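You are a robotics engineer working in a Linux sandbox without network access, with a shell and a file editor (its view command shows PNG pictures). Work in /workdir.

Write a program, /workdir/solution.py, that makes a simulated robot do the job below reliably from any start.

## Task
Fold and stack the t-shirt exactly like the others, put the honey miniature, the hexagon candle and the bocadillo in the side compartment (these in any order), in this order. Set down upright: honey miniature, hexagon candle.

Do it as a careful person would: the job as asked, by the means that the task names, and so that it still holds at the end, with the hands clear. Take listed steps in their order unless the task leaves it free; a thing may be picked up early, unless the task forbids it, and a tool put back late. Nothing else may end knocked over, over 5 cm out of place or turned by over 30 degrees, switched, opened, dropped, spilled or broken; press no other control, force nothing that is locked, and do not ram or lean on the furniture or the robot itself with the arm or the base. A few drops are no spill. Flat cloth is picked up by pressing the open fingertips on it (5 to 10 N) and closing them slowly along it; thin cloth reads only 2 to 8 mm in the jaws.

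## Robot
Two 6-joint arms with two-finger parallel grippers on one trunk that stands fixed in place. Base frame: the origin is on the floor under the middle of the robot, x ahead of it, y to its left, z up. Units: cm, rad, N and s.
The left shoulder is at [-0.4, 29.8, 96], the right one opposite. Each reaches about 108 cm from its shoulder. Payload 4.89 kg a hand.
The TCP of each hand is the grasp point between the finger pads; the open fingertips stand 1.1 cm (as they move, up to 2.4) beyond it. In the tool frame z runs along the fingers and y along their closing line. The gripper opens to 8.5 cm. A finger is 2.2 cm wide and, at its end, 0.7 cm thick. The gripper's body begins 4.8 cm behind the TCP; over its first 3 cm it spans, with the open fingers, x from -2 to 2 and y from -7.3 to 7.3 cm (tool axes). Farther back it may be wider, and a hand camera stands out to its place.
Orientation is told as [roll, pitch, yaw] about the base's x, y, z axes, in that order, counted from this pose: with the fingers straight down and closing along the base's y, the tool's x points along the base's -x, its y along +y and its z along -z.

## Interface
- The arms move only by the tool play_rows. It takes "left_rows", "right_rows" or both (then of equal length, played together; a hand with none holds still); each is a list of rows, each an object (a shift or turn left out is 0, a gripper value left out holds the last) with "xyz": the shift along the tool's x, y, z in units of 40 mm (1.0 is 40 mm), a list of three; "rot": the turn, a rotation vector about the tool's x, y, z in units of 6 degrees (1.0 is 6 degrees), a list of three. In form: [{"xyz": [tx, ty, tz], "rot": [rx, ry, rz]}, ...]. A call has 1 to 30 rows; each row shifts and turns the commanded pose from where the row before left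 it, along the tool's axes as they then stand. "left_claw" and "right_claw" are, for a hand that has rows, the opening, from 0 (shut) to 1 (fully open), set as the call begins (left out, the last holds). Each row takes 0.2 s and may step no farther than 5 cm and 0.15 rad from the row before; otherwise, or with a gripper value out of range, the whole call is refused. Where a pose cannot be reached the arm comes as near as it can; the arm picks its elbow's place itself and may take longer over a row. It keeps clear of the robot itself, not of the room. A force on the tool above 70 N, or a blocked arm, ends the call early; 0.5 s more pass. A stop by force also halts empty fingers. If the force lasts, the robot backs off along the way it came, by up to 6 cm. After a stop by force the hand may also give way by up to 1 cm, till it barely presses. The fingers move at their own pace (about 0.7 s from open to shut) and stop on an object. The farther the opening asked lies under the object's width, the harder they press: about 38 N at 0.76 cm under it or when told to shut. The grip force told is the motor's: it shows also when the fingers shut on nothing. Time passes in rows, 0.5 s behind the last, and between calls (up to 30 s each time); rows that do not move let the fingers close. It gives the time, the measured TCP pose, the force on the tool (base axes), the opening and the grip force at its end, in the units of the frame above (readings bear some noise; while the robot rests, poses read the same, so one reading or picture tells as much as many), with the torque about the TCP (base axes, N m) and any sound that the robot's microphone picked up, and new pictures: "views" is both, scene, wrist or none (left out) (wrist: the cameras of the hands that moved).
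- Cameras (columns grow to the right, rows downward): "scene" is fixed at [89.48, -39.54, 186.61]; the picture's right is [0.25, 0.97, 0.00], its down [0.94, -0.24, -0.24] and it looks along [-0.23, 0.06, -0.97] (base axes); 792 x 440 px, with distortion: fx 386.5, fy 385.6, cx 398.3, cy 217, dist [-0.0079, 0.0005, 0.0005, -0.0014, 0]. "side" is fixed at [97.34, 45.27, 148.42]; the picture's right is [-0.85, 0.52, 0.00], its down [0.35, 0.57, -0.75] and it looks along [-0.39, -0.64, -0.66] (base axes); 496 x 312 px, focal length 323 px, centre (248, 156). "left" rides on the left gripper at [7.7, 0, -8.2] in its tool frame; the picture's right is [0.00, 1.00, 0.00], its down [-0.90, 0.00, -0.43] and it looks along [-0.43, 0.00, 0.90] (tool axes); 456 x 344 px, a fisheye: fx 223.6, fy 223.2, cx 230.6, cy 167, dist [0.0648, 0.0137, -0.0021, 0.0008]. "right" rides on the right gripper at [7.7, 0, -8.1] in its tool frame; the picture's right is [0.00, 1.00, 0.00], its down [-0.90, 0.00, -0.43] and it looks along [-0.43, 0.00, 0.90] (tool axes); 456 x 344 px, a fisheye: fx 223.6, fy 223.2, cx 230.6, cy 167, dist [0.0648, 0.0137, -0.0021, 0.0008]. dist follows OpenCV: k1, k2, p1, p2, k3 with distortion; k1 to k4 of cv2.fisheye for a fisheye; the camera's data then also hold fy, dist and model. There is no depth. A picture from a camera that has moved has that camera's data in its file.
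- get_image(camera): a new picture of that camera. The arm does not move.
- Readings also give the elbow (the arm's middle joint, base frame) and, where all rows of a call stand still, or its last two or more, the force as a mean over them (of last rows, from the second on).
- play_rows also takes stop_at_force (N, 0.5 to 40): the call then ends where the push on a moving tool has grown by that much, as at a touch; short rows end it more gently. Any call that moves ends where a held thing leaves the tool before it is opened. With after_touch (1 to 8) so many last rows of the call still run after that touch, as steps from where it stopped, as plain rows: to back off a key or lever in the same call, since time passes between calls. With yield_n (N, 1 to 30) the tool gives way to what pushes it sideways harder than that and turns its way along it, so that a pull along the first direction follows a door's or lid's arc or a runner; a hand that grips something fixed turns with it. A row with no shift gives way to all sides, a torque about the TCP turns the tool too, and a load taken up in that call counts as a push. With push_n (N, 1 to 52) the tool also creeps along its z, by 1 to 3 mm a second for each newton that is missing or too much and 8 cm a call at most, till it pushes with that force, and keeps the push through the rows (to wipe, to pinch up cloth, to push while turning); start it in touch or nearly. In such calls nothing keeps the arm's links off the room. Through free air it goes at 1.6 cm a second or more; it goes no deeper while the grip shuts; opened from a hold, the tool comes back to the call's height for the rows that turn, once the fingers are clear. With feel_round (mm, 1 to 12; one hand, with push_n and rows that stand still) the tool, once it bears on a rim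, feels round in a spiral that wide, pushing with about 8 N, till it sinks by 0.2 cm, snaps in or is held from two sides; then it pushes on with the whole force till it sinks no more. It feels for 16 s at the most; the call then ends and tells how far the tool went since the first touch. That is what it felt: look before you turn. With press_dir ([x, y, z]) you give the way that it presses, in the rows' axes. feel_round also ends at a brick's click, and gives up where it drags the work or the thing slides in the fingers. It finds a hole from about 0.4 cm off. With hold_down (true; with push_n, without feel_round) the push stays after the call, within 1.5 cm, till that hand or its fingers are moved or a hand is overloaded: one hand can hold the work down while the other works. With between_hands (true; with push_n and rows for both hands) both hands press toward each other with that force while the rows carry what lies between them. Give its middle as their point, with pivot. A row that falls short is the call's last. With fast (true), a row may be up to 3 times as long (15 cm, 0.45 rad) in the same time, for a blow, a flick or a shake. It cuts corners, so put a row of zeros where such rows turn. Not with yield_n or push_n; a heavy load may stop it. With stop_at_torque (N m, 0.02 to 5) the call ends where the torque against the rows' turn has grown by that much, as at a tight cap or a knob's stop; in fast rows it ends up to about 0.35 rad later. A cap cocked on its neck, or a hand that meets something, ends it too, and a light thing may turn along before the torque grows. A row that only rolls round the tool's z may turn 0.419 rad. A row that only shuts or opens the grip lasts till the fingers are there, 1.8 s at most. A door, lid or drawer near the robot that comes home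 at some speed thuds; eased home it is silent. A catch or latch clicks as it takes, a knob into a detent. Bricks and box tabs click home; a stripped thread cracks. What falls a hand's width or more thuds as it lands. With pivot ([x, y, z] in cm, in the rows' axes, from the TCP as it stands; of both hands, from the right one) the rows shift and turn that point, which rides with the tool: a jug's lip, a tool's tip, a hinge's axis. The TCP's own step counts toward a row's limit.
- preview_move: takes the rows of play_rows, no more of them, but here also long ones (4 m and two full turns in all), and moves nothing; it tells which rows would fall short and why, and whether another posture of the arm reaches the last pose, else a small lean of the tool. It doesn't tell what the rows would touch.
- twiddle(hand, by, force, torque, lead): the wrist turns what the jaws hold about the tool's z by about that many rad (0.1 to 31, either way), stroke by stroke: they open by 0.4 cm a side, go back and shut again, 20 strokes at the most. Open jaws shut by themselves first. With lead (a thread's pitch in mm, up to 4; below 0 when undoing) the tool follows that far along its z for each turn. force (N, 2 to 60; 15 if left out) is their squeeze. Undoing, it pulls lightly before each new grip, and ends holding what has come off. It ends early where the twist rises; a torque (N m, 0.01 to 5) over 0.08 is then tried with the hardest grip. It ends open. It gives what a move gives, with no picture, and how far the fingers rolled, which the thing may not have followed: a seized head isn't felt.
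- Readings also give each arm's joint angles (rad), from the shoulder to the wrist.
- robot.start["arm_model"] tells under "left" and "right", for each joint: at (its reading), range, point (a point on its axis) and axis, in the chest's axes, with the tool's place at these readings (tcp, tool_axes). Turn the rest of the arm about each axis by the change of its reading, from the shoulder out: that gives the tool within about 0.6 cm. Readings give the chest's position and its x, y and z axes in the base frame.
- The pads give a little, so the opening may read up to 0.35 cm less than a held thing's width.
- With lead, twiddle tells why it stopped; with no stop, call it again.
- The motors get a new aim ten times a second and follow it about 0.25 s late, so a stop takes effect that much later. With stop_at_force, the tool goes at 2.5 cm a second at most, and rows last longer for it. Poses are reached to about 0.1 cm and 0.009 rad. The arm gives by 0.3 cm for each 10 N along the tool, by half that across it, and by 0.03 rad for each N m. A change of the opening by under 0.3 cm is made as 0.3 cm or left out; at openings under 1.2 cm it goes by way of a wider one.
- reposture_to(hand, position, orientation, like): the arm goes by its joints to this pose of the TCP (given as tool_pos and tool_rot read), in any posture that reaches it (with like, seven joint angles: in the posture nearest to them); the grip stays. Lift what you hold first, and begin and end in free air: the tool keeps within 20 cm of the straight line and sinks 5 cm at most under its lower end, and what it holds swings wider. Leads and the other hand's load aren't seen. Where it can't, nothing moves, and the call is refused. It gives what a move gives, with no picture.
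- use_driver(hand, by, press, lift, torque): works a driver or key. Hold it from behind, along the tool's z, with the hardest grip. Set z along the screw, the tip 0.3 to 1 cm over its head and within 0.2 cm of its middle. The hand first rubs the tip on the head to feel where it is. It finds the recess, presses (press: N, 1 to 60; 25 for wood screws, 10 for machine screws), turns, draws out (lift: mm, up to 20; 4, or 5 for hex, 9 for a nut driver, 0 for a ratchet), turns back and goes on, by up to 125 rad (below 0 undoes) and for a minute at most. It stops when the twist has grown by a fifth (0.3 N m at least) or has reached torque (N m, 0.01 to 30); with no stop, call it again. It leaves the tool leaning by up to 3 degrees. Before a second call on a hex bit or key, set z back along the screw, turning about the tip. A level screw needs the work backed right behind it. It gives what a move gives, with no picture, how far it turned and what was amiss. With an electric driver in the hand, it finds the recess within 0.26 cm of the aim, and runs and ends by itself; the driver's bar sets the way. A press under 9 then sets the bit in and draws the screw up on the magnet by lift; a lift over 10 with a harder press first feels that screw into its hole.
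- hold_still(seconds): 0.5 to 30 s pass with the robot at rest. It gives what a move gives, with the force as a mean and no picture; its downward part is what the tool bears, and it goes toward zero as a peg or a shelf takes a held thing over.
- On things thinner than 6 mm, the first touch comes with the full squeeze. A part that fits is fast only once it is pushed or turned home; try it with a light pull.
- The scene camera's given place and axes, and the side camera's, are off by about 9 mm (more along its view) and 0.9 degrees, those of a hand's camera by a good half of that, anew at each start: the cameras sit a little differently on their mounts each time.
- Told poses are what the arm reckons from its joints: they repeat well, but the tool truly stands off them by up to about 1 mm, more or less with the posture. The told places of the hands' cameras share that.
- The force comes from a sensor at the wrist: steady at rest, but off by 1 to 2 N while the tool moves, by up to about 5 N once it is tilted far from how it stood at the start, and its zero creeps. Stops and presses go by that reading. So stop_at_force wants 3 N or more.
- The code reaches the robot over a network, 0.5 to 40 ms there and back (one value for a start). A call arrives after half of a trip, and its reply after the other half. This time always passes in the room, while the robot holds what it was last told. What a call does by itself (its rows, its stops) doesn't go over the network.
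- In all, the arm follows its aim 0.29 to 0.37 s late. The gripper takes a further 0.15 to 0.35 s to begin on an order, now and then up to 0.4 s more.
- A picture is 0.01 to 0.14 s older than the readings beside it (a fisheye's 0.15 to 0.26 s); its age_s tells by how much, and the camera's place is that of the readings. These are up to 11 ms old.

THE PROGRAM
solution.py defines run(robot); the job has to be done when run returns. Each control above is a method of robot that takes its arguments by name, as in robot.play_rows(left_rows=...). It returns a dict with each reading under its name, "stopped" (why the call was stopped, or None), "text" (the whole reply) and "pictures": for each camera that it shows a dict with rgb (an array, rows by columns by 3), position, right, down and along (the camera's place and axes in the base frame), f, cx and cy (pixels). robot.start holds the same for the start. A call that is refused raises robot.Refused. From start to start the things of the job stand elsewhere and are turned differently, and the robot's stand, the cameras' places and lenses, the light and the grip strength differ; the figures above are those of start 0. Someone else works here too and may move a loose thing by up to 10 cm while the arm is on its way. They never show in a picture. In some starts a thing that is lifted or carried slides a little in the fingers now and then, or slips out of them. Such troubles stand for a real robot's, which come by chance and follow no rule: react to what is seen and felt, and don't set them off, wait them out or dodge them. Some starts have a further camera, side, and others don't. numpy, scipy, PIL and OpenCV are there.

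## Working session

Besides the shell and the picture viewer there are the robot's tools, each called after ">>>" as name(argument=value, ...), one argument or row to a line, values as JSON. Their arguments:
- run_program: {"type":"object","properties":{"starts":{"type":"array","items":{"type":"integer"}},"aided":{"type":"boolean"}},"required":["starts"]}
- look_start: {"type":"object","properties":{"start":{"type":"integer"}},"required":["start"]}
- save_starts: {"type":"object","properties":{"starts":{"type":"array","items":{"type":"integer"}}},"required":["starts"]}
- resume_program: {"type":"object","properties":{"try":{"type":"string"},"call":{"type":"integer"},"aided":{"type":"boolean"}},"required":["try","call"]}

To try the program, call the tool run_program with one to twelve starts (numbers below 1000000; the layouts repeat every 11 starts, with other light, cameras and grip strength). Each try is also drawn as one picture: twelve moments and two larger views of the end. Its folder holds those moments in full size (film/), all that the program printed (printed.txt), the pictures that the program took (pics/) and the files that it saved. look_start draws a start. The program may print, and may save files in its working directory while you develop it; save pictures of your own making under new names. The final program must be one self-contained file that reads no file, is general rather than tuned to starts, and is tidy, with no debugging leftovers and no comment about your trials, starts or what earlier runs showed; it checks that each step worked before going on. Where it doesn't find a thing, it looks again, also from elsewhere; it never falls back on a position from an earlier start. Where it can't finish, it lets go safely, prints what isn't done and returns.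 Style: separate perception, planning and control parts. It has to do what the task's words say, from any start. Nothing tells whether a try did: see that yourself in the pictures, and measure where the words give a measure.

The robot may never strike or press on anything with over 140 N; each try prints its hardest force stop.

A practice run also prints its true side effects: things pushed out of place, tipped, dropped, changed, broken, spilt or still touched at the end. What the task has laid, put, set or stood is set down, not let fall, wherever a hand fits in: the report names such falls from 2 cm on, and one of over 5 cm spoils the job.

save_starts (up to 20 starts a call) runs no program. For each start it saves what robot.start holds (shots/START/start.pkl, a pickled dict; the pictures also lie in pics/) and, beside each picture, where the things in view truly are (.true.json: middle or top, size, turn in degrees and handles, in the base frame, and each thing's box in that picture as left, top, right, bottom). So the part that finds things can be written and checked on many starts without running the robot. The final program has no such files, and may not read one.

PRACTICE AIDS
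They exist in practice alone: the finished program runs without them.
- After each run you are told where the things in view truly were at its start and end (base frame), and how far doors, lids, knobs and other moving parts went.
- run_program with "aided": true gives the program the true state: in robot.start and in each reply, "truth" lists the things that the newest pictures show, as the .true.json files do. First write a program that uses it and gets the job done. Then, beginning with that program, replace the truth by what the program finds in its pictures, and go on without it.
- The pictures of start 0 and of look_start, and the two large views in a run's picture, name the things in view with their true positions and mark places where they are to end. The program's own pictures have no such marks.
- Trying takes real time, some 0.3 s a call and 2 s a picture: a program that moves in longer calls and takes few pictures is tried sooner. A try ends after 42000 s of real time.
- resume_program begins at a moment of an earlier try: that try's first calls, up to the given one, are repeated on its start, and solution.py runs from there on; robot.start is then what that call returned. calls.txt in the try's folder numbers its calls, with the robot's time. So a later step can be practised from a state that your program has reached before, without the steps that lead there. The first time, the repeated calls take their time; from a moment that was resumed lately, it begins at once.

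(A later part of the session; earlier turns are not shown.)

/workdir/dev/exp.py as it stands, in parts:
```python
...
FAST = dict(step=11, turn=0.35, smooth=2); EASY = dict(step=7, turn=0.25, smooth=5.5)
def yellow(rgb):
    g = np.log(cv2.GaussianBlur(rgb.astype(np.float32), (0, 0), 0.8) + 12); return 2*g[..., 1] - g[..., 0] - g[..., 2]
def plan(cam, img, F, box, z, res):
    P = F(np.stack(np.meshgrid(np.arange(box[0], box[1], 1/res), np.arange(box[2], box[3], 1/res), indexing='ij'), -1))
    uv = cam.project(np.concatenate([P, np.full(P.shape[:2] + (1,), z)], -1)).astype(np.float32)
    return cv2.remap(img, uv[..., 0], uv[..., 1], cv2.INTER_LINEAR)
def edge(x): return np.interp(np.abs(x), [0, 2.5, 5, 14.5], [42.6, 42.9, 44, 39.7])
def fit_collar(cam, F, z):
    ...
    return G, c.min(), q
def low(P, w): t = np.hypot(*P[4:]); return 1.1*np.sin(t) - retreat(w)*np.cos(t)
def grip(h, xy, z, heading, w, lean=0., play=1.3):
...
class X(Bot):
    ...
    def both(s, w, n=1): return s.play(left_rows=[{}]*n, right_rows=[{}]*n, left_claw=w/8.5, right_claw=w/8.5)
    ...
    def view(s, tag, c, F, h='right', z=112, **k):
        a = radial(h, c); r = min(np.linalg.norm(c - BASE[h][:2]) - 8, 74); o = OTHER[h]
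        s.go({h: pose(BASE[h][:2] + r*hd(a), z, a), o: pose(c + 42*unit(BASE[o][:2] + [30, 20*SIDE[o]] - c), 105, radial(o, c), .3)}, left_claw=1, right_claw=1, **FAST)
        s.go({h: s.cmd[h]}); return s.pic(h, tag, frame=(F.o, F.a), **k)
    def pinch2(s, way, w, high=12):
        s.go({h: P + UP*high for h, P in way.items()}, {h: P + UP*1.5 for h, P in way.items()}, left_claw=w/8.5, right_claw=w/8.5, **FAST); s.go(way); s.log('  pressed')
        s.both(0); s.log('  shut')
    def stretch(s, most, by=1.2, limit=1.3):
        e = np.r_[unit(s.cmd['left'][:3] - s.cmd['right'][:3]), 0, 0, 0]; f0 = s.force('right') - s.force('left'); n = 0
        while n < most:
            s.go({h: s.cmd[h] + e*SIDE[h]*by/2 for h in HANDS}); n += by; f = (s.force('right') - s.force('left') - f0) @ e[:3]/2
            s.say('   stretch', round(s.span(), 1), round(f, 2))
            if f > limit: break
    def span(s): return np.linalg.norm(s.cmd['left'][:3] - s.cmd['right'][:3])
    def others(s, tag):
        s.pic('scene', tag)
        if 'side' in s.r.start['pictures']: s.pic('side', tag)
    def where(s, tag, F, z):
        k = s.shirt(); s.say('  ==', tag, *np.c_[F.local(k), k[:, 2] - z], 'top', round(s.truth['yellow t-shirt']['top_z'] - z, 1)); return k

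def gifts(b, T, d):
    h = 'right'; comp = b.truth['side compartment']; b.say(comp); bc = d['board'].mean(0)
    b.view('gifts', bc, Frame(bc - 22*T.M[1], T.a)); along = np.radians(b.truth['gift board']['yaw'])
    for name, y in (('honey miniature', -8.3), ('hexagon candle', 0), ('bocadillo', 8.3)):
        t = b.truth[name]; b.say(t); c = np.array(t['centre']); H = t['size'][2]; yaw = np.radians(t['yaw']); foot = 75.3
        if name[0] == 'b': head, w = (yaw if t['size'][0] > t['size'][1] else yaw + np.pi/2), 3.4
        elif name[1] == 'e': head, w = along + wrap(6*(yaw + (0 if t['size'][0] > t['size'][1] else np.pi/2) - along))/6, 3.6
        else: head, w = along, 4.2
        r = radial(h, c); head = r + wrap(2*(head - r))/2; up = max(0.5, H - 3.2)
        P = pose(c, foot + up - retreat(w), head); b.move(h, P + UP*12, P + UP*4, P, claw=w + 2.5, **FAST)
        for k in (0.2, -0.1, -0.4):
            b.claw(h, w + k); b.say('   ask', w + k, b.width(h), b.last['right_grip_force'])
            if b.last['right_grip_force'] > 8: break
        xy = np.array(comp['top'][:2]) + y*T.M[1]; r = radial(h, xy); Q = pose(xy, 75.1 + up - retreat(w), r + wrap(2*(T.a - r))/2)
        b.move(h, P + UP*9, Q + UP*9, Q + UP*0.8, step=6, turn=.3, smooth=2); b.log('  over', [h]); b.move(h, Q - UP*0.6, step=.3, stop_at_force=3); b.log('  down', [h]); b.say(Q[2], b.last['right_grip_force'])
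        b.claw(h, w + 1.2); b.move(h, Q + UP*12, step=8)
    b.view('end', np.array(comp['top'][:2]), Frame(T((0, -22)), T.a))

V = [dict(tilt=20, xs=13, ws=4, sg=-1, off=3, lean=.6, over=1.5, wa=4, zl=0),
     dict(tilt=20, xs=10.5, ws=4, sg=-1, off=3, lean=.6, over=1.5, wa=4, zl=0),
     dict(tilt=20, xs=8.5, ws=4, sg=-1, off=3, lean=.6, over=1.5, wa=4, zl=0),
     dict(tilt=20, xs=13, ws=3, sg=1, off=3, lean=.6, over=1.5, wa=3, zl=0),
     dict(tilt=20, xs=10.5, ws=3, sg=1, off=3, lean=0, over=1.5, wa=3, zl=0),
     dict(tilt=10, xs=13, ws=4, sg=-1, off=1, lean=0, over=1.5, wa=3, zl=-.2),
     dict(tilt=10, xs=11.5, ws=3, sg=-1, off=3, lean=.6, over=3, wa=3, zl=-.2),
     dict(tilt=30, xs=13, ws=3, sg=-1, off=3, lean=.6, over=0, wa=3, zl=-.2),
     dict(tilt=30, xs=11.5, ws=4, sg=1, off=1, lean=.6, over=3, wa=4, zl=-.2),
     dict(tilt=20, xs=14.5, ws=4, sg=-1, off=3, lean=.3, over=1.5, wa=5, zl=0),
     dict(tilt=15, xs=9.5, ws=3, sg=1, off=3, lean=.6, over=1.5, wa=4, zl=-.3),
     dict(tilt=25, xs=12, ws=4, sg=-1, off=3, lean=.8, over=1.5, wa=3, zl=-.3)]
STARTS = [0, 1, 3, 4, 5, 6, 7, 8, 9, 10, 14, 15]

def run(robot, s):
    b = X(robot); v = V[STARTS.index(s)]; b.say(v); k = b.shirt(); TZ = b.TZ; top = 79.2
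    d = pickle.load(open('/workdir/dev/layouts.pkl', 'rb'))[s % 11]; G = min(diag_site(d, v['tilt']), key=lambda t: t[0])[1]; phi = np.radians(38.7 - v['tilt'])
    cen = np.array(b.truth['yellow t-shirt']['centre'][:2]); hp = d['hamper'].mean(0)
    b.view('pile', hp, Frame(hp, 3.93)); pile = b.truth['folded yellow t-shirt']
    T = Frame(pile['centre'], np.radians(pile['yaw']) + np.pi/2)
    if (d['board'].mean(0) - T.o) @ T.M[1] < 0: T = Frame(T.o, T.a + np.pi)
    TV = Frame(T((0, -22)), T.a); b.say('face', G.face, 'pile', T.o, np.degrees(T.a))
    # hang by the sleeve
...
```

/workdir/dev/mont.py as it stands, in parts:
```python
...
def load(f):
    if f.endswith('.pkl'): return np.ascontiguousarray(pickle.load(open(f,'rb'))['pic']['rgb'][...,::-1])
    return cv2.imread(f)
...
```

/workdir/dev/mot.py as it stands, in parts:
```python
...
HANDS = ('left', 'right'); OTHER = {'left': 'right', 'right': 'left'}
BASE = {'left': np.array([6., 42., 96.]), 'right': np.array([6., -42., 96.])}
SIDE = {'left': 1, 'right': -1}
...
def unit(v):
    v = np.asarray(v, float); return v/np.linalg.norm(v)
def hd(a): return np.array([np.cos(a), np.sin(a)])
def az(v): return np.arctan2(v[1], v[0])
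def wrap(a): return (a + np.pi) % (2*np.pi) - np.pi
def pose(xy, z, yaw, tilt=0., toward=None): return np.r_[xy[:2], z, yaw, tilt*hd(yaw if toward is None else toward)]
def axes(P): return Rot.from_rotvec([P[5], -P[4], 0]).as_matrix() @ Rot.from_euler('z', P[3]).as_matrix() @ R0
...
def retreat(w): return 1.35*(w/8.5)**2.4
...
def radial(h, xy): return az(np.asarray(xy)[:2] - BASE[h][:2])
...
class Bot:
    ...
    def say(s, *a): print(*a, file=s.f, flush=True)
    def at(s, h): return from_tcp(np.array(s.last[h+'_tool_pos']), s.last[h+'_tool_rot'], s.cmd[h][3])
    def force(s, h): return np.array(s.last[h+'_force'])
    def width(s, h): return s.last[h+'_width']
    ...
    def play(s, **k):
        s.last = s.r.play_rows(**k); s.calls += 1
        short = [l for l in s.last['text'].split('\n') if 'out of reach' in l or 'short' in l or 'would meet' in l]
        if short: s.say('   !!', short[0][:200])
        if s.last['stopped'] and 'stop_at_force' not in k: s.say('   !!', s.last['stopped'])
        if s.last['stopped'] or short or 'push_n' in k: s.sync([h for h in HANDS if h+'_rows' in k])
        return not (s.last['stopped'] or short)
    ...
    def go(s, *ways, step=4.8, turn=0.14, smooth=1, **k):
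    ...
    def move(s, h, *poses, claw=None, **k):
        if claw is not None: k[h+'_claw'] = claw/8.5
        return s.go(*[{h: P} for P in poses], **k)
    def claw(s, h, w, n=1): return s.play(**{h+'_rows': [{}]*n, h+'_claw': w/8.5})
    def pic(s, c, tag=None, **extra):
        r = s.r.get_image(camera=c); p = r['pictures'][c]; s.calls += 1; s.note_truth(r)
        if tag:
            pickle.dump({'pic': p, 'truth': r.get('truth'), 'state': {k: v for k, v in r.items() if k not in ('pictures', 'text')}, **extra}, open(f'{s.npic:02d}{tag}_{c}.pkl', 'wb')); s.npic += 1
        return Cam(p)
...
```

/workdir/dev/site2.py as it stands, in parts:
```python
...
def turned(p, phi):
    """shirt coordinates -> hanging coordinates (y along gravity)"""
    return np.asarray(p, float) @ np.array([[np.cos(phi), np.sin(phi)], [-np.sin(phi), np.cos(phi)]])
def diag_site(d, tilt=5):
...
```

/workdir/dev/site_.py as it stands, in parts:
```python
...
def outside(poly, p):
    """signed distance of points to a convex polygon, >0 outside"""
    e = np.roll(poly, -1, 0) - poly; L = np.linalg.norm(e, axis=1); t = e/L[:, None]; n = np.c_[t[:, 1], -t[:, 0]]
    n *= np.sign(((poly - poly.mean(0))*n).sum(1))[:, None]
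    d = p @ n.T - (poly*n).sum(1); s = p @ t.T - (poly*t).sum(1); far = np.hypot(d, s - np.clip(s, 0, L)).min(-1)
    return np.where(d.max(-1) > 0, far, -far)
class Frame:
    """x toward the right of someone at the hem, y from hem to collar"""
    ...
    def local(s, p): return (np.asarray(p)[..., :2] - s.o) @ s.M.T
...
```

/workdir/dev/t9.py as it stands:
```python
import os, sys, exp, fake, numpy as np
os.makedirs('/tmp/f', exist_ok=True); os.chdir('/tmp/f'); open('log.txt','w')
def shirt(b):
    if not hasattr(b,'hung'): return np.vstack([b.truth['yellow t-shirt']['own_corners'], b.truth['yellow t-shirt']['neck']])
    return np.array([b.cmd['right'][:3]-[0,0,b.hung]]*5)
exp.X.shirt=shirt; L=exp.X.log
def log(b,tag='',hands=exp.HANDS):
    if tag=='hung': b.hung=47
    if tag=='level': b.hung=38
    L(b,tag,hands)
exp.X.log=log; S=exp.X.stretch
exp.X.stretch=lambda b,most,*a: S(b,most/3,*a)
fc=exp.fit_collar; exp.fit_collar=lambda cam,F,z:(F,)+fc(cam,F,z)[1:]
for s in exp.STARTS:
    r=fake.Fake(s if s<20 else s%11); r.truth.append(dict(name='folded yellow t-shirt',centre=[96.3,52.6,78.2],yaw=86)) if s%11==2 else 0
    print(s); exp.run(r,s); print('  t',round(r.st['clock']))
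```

View /workdir/v/a.png

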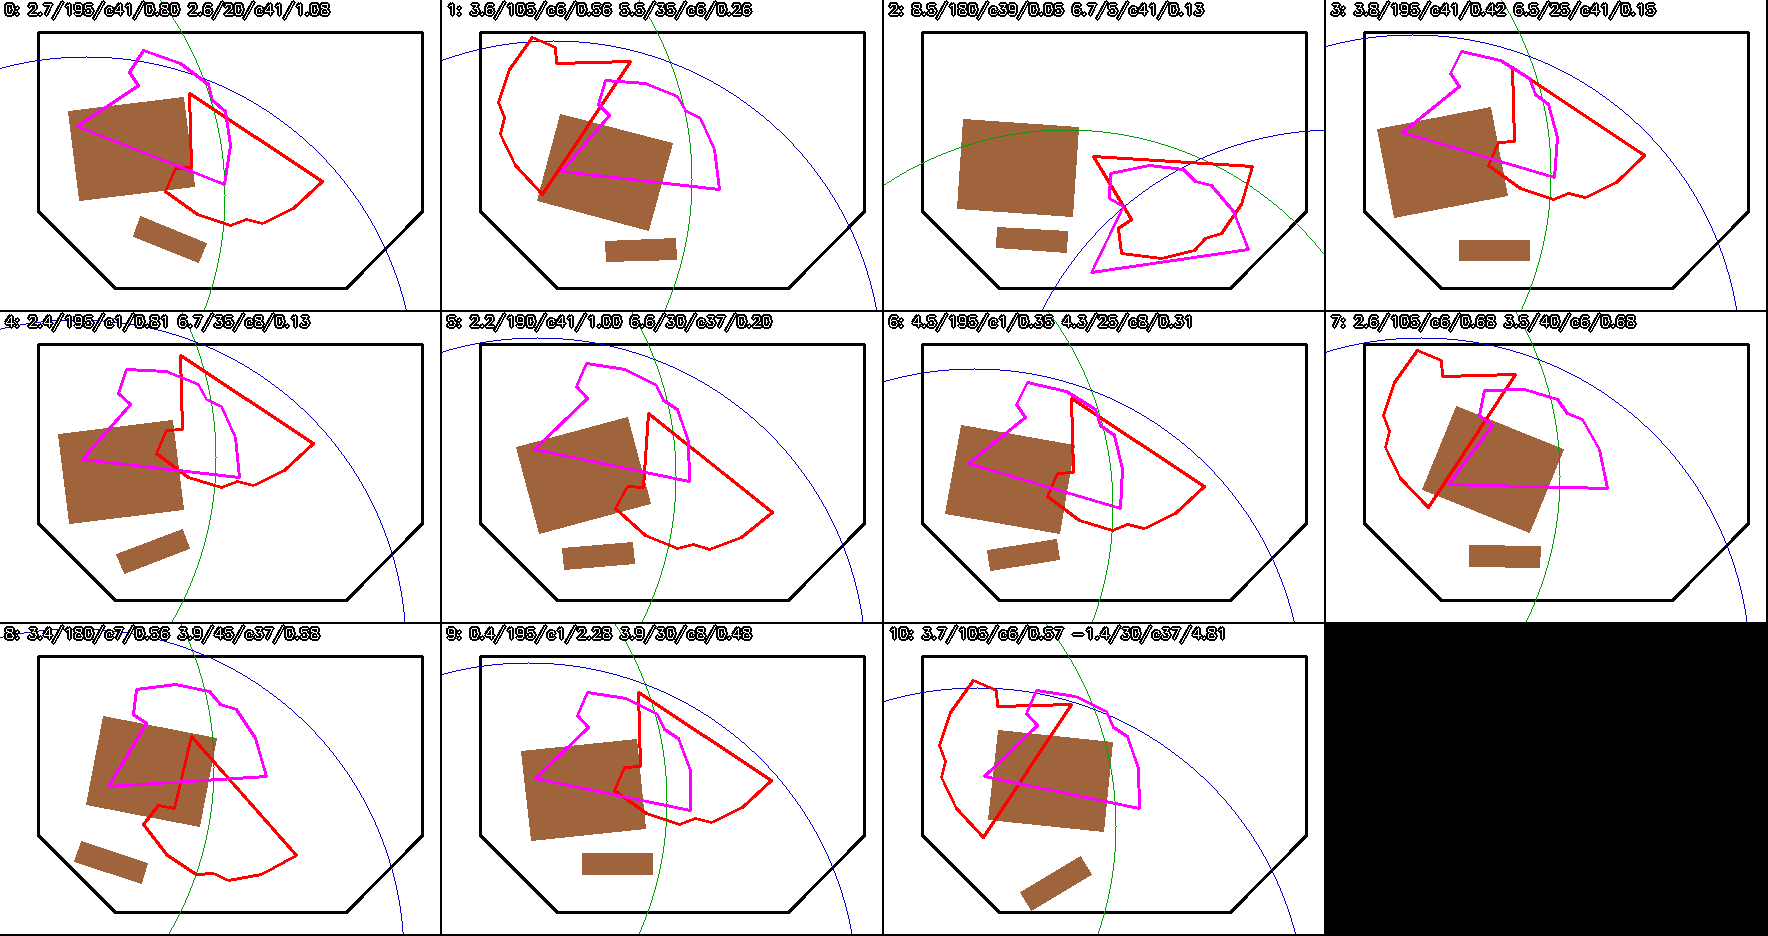

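```bash
cd /workdir/dev; python - <<'E'
s=open('exp.py').read()
a=s.index("def edge(x)"); b=s.index("def low(P")
s=s[:a]+'''def edge(x): return np.interp(np.abs(x), [0, 2.5, 5.1, 7, 10, 15, 20, 24.5], [43.2, 43.25, 44, 42.6, 41.3, 39.1, 35.4, 31.5])
def fit_collar(cam, F, z, at0=(0, 42), sigma=4.):
    """F: expected shirt frame"""
    box = (-35, 35, 15, 65); res = 5; Y = plan(cam, yellow(cam.rgb), F, box, z, res); t = np.percentile(Y, 90) - .2
    for _ in range(5): t = (np.median(Y[Y > t]) + np.percentile(Y[Y <= t], 70))/2
    m = binary_fill_holes(Y > t)
    sd = (edt(~m) - edt(m))/res; xs = np.r_[np.arange(-13, 22.1, 1.), np.arange(-7, 7.1, .5)]; T = np.c_[xs, edge(xs) - 42]; I = np.c_[xs, edge(xs) - 44][:27:3]
    def cost(q):
        c, s = np.cos(q[:, 2:]), np.sin(q[:, 2:]); at = lambda P: map_coordinates(sd, [(q[:, :1] + c*P[:, 0] - s*P[:, 1] - box[0])*res, (q[:, 1:2] + s*P[:, 0] + c*P[:, 1] - box[2])*res], order=1, mode='nearest')
        return np.minimum(np.abs(at(T)), 1.2).mean(1) + np.clip(at(I) + .5, 0, 3).mean(1) + 0.04*((q[:, 0] - at0[0])**2 + 0.4*(q[:, 1] - at0[1])**2)/sigma**2 + 0.4*q[:, 2]**2
    q = np.stack(np.meshgrid(np.arange(-12, 12.1, .5), np.arange(30, 54, .5), np.arange(-.6, .61, .04)), -1).reshape(-1, 3); q = q[cost(q).argmin()]
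    q = q + np.stack(np.meshgrid(*[np.arange(-4, 5)*k for k in (.12, .12, .01)]), -1).reshape(-1, 3); c = cost(q); q = q[c.argmin()]
    o = F(q[:2]); ey = np.array([-np.sin(q[2]), np.cos(q[2])]) @ F.M; G = Frame(o - 42*ey, az(ey)); G.M[0] *= np.sign(G.M[0] @ F.M[0])
    return G, c.min(), q
'''+s[b:]
a=s.index("    def pinch2"); b=s.index("    def stretch")
s=s[:a]+'''    def pinch2(s, way, w, high=12, need=4.):
        claws = {h + '_claw': w/8.5 for h in way}
        s.go({h: P + UP*high for h, P in way.items()}, {h: P + UP*2 for h, P in way.items()}, **claws, **FAST); f0 = {h: s.force(h)[2] for h in way}; s.go(way)
        for i in range(3):
            f = {h: s.force(h)[2] - f0[h] for h in way}; s.say('   press', {h: (round(s.at(h)[2] - low(s.cmd[h], w), 2), round(f[h], 1)) for h in way})
            if min(f.values()) > need - 1: break
            s.go({h: s.cmd[h] - UP*np.clip((need + 2 - f[h])*.05, 0, .3) for h in way})
        s.play(**{h + '_rows': [{}] for h in way}, **{h + '_claw': 0 for h in way}); s.log('  shut')
'''+s[b:]
a=s.index("def gifts"); 
s=s[:a]+'''def gifts(b, T, d):
    h = 'right'; comp = b.truth['side compartment']; bc = d['board'].mean(0); b.move('left', pose((35, 62), 112, .3), **FAST)
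    def look(tag):
        a = radial(h, bc); b.move(h, pose(bc - 3*hd(a), 102, a), claw=8.5, **FAST); b.go({h: b.cmd[h]}); b.pic(h, tag, frame=(bc - 22*T.M[1], T.a))
    look('gifts'); along = np.radians(b.truth['gift board']['yaw']); cx = T.local(np.array(comp['top']))
    names = sorted(('honey miniature', 'hexagon candle', 'bocadillo'), key=lambda n: -T.local(np.array(b.truth[n]['centre']))[0])
    for name, y in zip(names, (-8.3, 0, 8.3)):
      for attempt in range(2):
        t = b.truth[name]; b.say(t); c = np.array(t['centre']); H = t['size'][2]; yaw = np.radians(t['yaw']); foot = t['foot_top_z'][0]
        if t['tilt'] > 20: break
        if name[0] == 'b': head, w = yaw, 3.4
        elif name[1] == 'e': head, w = along + wrap(6*(yaw - along))/6, 3.6
        else: head, w = along, 4.2
        r = radial(h, c); head = r + wrap(2*(head - r))/2; up = max(0.4, H - 3.4)
        P = pose(c, foot + up - retreat(w), head); b.move(h, P + UP*12, P + UP*4, P, claw=w + 2.5, **FAST); b.claw(h, w - .45); b.say('   grip', b.width(h), b.last['right_grip_force'])
        xy = T(cx + [0, y]); r = radial(h, xy); Q = pose(xy, 75.1 + up - retreat(w), r + wrap(2*(T.a - r))/2); M = Q + UP*3.9; M[:2] = T(cx + [0, 18]); P[2] = M[2]
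        if not b.move(h, P, M, Q + UP*3.9, Q + UP*0.8, step=4, turn=.3, smooth=2):
            b.log('  slip', [h]); b.move(h, b.cmd[h] + UP*10, claw=8.5); look('slip'); continue
        b.move(h, Q - UP*0.6, step=.3, stop_at_force=3); b.say('   down', round(b.at(h)[2] - Q[2], 2))
        b.claw(h, w + 1.2); b.move(h, Q + UP*12, step=8); break
    xy = T(cx); a = radial(h, xy); b.move(h, pose(xy - 3*hd(a), 108, a), claw=8.5, **FAST); b.pic(h, 'end', frame=(T((0, -22)), T.a))

H = dict(tilt=5, xs=13.5, ws=3.5, sg=-1, off=4, lean=.6, over=1.5, wa=3.5, hem=9.5, twist=0, uo=1.2, p2=-8.3)
V = [dict(H), dict(H, xs=15), dict(H, xs=11.5), dict(H, sg=1, off=2), dict(H, lean=.2, wa=3, tilt=0), dict(H, wa=4.5, over=3, tilt=10), dict(H, xs=14.5, hem=8.5, uo=2.5, lean=.8),
     dict(H, xs=12.5, wa=2.5, over=0, tilt=0), dict(H, xs=8.5, twist=1.6), dict(H, xs=8.5, twist=2.6), dict(H, xs=9.5, twist=2.2, tilt=10), dict(H)]
STARTS = [1, 3, 4, 5, 6, 9, 12, 14, 15, 16, 17, 0]

def run(robot, s):
    b = X(robot); v = V[STARTS.index(s)]; b.say(v); k = b.shirt(); TZ = b.TZ; top = 79.2
    d = pickle.load(open('/workdir/dev/layouts.pkl', 'rb'))[s % 11]; G = min(diag_site(d, v['tilt']), key=lambda t: t[0]*(1.2 if t[1].face > 0 else 1))[1]; phi = np.radians(38.7 - v['tilt'])
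    cen = np.array(b.truth['yellow t-shirt']['centre'][:2]); hp = d['hamper'].mean(0)
    b.view('pile', hp, Frame(hp, 3.93)); pile = b.truth['folded yellow t-shirt']
    T = Frame(pile['centre'], np.radians(pile['yaw']) + np.pi/2)
    if (d['board'].mean(0) - T.o) @ T.M[1] < 0: T = Frame(T.o, T.a + np.pi)
    b.say('face', G.face, 'pile', T.o, np.degrees(T.a))
    try: fold(b, v, d, G, phi, T, cen, TZ, top)
    except Stop as e: b.say('STOP', e); b.both(6); b.go({h: b.cmd[h] + UP*max(0, 105 - b.cmd[h][2]) for h in HANDS})
    gifts(b, T, d); b.log('end')
class Stop(Exception): pass
def fold(b, v, d, G, phi, T, cen, TZ, top):
    TV = Frame(T((0, -22)), T.a)
    S = pose([76, -27], 140, .3, 1.05, radial('right', (76, -27))); aL = radial('left', S)*1.1; h = 'right'
    a = radial(h, cen); b.go({'left': pose(S[:2] - 40*hd(aL), 104, aL, 1.05), h: pose(BASE[h][:2] + 74*hd(a), 112, a)}, **FAST); b.pic(h, 'heap', frame=(cen - 22*hd(a), a)); k = b.shirt()
    for i in range(3):
        A = grip(h, k[3, :2] + unit(cen - k[3, :2])*(0.7*i), TZ, radial(h, k[3]), 4, play=.4); b.pinch2({h: A}, 4, 14, 3)
        if b.width(h) > 0.05: break
    b.move(h, A + UP*20, S, **EASY); b.log('hung'); z = 91.5
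    for attempt in range(3):
        for da in (.25, -.45):
            P = pose(S[:2] - 19*hd(aL + da), z, aL + da, 1.05); b.go({'left': P}, {'left': P, 'n': 2}, left_claw=1, **FAST); b.pic('left', 'hang'); k = b.shirt(); b.say('  hang', *k); z = k[1, 2] + .5
        off = k[2, :2] - k[1, :2]; a = max(aL + np.arange(-.5, .51, .1), key=lambda a: (off @ hd(a) > 3.5)*3 + abs(off @ hd(a + np.pi/2)) + off @ hd(a) - abs(a - aL))
        P = pose(k[1, :2] + hd(a)*(2.5 + .5*attempt), k[1, 2] + 0.4, a, 1.05)
        b.move('left', P - np.r_[hd(a)*11, 0, 0, 0, 0], P - np.r_[hd(a)*4, 0, 0, 0, 0], {0: P}[0], claw=6.5, step=5, turn=.3, smooth=3); b.claw('left', 0); b.log('air grasp')
        if b.width('left') > .08: break
        b.move('left', P - np.r_[hd(a)*14, 0, 0, 0, 0], claw=8.5)
    # diagonal
    def hold(h, xy, z, t): a = radial(h, xy) - SIDE[h]*0.5; return pose(xy, z, a, t)
    (R, L) = turned([(-23, 33), (15, 2)], phi); y1 = (R[1] + L[1])/2; c, sn = np.cos(np.radians(v['tilt'])), np.sin(np.radians(v['tilt'])); xm = (R[0] + L[0])/2
    m0 = (b.cmd['left'][:3] + b.cmd['right'][:3])/2; m1 = np.r_[G((xm, y1 + 25)), 110]; ways = []
    for u, ang in ((.3, -50), (.65, -20), (1, v['tilt'])):
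        e = np.r_[G.M[0]*np.cos(np.radians(ang)), np.sin(np.radians(ang))]; m = m0 + (m1 - m0)*u
        ways.append({h: hold(h, m + SIDE[h]*e*22, (m + SIDE[h]*e*22)[2], .9) for h in HANDS})
    b.go(*ways, **EASY); b.log('level'); b.stretch(10, 1.5); b.others('diag'); b.where('diag', G, TZ); half = b.span()/2 - .3
    two = lambda y, z, t: {h: hold(h, G((xm + SIDE[h]*half*c, y + (R[1] - y1)*-SIDE[h]*(z < 8))), TZ + max(z + SIDE[h]*half*sn, 6.5 if h == 'left' else 3), t) for h in HANDS}
    b.go(two(y1 + 26, 27, .75), two(y1 + 4, 9, .6), two(y1, 3, .55), step=3.5, smooth=2); b.log('laid'); b.both(4)
    b.go({h: b.cmd[h] - np.r_[axes(b.cmd[h])[:, 2]*5, 0, 0, 0] + UP*9 for h in HANDS}, step=8)
    F = Frame(G.o, az(turned((0, 1), phi) @ G.M)); F.M[0] *= G.face
    cam = b.view('laid', F((0, 36)), F); k = b.where('laid', F, TZ); q0 = fit_collar(cam, F, 74.8)[2]; F, c, q = fit_collar(cam, F, 74.8, F.local(k[4]) - [0, .7], 1.); b.say('collar', round(c, 2), q[:2], round(q[2], 2), 'free', q0[:2], 'hem0', F.local(k[0]))
    pickle.dump((F.o, F.a), open('fit.pk', 'wb'))
    # shoulders
    xs, w = v['xs'], v['ws']; ye = float(edge(xs)); ideal = {h: az(-SIDE[h]*F.M[0]) for h in HANDS}; deep = 2.4
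    if min(outside(d['hamper'], F((sg*xs, ye - deep))) for sg in (1, -1)) < 2.2: raise Stop('hamper')
    way = {h: grip(h, F((SIDE[h]*xs, ye - deep + w/2)), TZ + .05, ideal[h], w, .1) for h in HANDS}; dev = {h: wrap(way[h][3] - ideal[h]) for h in HANDS}; b.say('dev', dev)
    b.pinch2(way, w); Lh = ye - deep + .8; half = xs
    if not all(.1 < b.width(h) < .9 for h in HANDS): raise Stop('shoulders')
    x0 = 0 if v['twist'] else v['sg']*(v['off'] - 9.45)
    def sh(y, z, lean=0., tw=0.):
        out = {}
        for h in HANDS:
            xy = T((x0 + SIDE[h]*(half - tw*.35), y)); r = radial(h, xy); yaw = r + wrap(az(-SIDE[h]*T.M[0]) + dev[h]*.7 - r) + SIDE[h]*tw
            out[h] = np.r_[xy, top + z, yaw, -SIDE[h]*T.M[0]*(.25 + (.2 if tw else max(0, z - 15)/50)) - T.M[1]*lean]
        return out
    b.go({h: b.cmd[h] + UP*22 + np.r_[-F.M[1]*8, 0, 0, 0, 0] for h in HANDS}, sh(4, Lh + 11), sh(v['hem'], Lh + 5), **EASY); b.log('over pile')
    b.stretch(3, 1., .9); half = b.span()/2 - .2; tw = v['twist']
    if tw: b.go(sh(v['hem'], Lh + 5, 0, tw), turn=.2, step=5.1, smooth=3); b.go({'left': b.cmd['left'], 'n': 4})
    b.others('sh'); b.pic('left', 'sh'); b.pic('right', 'sh'); k = b.where('sh', T, top)
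    fold_y = (10.7 + v['hem'] - 41)/2; up = Lh - (v['hem'] - fold_y) - .8; yend = 10.7 - (44 - Lh) + .6
    b.go(sh(v['hem'], Lh + .5, 0, tw), sh(fold_y - v['uo'], up, 0, tw), step=3.2, smooth=1.5); b.others('u'); b.pic('left', 'u', frame=(TV.o, TV.a)); b.where('u', T, top)
    b.go(sh(fold_y + up*.5, up*.68, v['lean']*.5, tw), sh(yend - 2, 4, v['lean'], tw*.7), sh(yend, 1.6 + bool(tw), v['lean'], tw*.4), step=2.6, turn=.25 if tw else .14, smooth=1.5); b.log('half laid'); b.both(2.5)
    b.go({h: b.cmd[h] + np.r_[T.M[1]*2.5, 1.5, 0, 0, 0] for h in HANDS}, {h: b.cmd[h] + np.r_[T.M[1]*4, 12, 0, 0, 0] for h in HANDS}, step=6)
    b.view('half', T((x0, 0)), TV); b.where('half', T, top); b.say([T.local(np.array(c)) for c in b.truth['yellow t-shirt']['corners']])
    if tw: return b.others('done')
    # line A
    sg, w = v['sg'], v['wa']; ys = {'right': 5.8, 'left': v['p2']}
    way = {h: grip(h, T((sg*v['off'], ys[h])), top + .2, T.a + (h == 'right')*np.pi, w, .4, .3) for h in HANDS}
    b.pinch2(way, w, need=5); ys = {'right': ys['right'] + .3, 'left': ys['left'] - .5}
    def za(u, z, lean=0.): return {h: np.r_[T((sg*u, ys[h])), top + z, way[h][3], way[h][4:] - sg*T.M[0]*lean] for h in HANDS}
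    top_len = 18.9 - w/2 + .5
    b.go(za(v['off'] - 3, 12), za(3, 33), za(5, 33), step=4.5, smooth=4); b.log('line A'); b.others('a'); b.where('a', T, top)
    b.go(za(5, top_len + 14.5), za(-9.45 - v['over'], top_len), step=3.2, smooth=1.5); b.others('z')
    uend = 9.45 - w/2
    b.go(za(-9.45 + top_len*.5, top_len*.7, v['lean']*.5), za(uend - 2, 4.6, v['lean']), za(uend, 2.2, v['lean']), step=2.6, smooth=1.5); b.log('z laid'); b.both(2.5)
    b.go({h: b.cmd[h] + np.r_[sg*T.M[0]*2*v['lean'], 2.5, 0, 0, 0] for h in HANDS}, {h: b.cmd[h] + np.r_[sg*T.M[0]*4*v['lean'], 12, 0, 0, 0] for h in HANDS}, step=6)
    b.view('done', T.o, TV); b.where('done', T, top); b.say([T.local(np.array(c)) for c in b.truth['yellow t-shirt']['corners']]); b.others('done')
'''
open('exp.py','w').write(s)
s=open('t9.py').read()
s=s.replace("lambda cam,F,z:(F,)+fc(cam,F,z)[1:]","lambda cam,F,z,*a:(F,)+fc(cam,F,z)[1:]")
open('t9.py','w').write(s)
E
time python t9.py 2>&1 | tail -60; grep -E "dev|face|STOP" /tmp/f/log.txt | sed 's/np.float64//g' | cut -c1-70
cat > t16.py <<'E'
from sheet import *
import exp
for s in (0,3,6,7,8,9,10,14):
    d=pickle.load(open(glob.glob(f'/workdir/runs/009_start{s}/*laid_*.pkl')[0],'rb')); F=Frame(*d['frame']); F.M[0]*= 1 if s in(7,10) else -1
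    t=[t for t in d['truth'] if t['name']=='yellow t-shirt'][0]; n=F.local(np.array(t['neck'])); G,c,q=exp.fit_collar(Cam(d['pic']),F,74.8); print(s,n,q[:2],round(q[2],2),round(c,2))
E
python t16.py
```

```text
1
  t 102
3
  t 103
4
  t 102
5
  t 103
6
  t 101
9
  t 101
12
  t 102
14
  t 103
15
  t 88
16
  t 90
17
  t 88
0
  t 104
face -1 pile [ 63.5 -13.9] 211.0
dev {'left': (8.881784197001252e-16), 'right': (1.3322676295501878e-15
face -1 pile [61.  -7.1] 235.99999999999997
dev {'left': (8.881784197001252e-16), 'right': (8.881784197001252e-16)
face -1 pile [ 58.4 -15.7] 233.0
dev {'left': (8.881784197001252e-16), 'right': (1.3322676295501878e-15
face -1 pile [ 62.5 -12.3] 240.00000000000003
dev {'left': (8.881784197001252e-16), 'right': (8.881784197001252e-16)
face -1 pile [64.8 -5.5] 215.0
dev {'left': (0.20000000000000107), 'right': (1.3322676295501878e-15)}
face -1 pile [ 66.5 -12.7] 230.99999999999997
dev {'left': (0.30000000000000115), 'right': (1.7763568394002505e-15)}
face -1 pile [ 63.5 -13.9] 211.0
dev {'left': (1.3322676295501878e-15), 'right': (1.3322676295501878e-1
face -1 pile [61.  -7.1] 235.99999999999997
dev {'left': (8.881784197001252e-16), 'right': (4.440892098500626e-16)
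face -1 pile [ 58.4 -15.7] 233.0
dev {'left': (0.10000000000000142), 'right': (1.7763568394002505e-15)}
face -1 pile [ 62.5 -12.3] 240.00000000000003
dev {'left': (0.20000000000000107), 'right': (1.3322676295501878e-15)}
face -1 pile [64.8 -5.5] 215.0
dev {'left': (0.40000000000000124), 'right': (8.881784197001252e-16)}
face 1 pile [72.1 -2.6] 232.00000000000003
dev {'left': (8.881784197001252e-16), 'right': (1.3322676295501878e-15
0 [-1.9 38.3] [-3.  35.1] 0.11 0.82
3 [-2.4 39.2] [-2.6 38.9] 0.01 0.16
6 [-2.9 39.2] [-4.5 37.6] 0.01 0.31
7 [-3.7 33.8] [-4.  32.9] -0.17 0.52
8 [-1.  39.4] [-2.5 36.8] 0.08 0.48
9 [-1.7 36.5] [-2.1 33.5] -0.07 0.52
10 [-1.6 36.8] [-2.5 35.1] 0.01 0.31
14 [-2.5 40. ] [-2.6 39.2] 0.05 0.21
real	0m21.064s
user	0m21.704s
sys	0m2.253s
```

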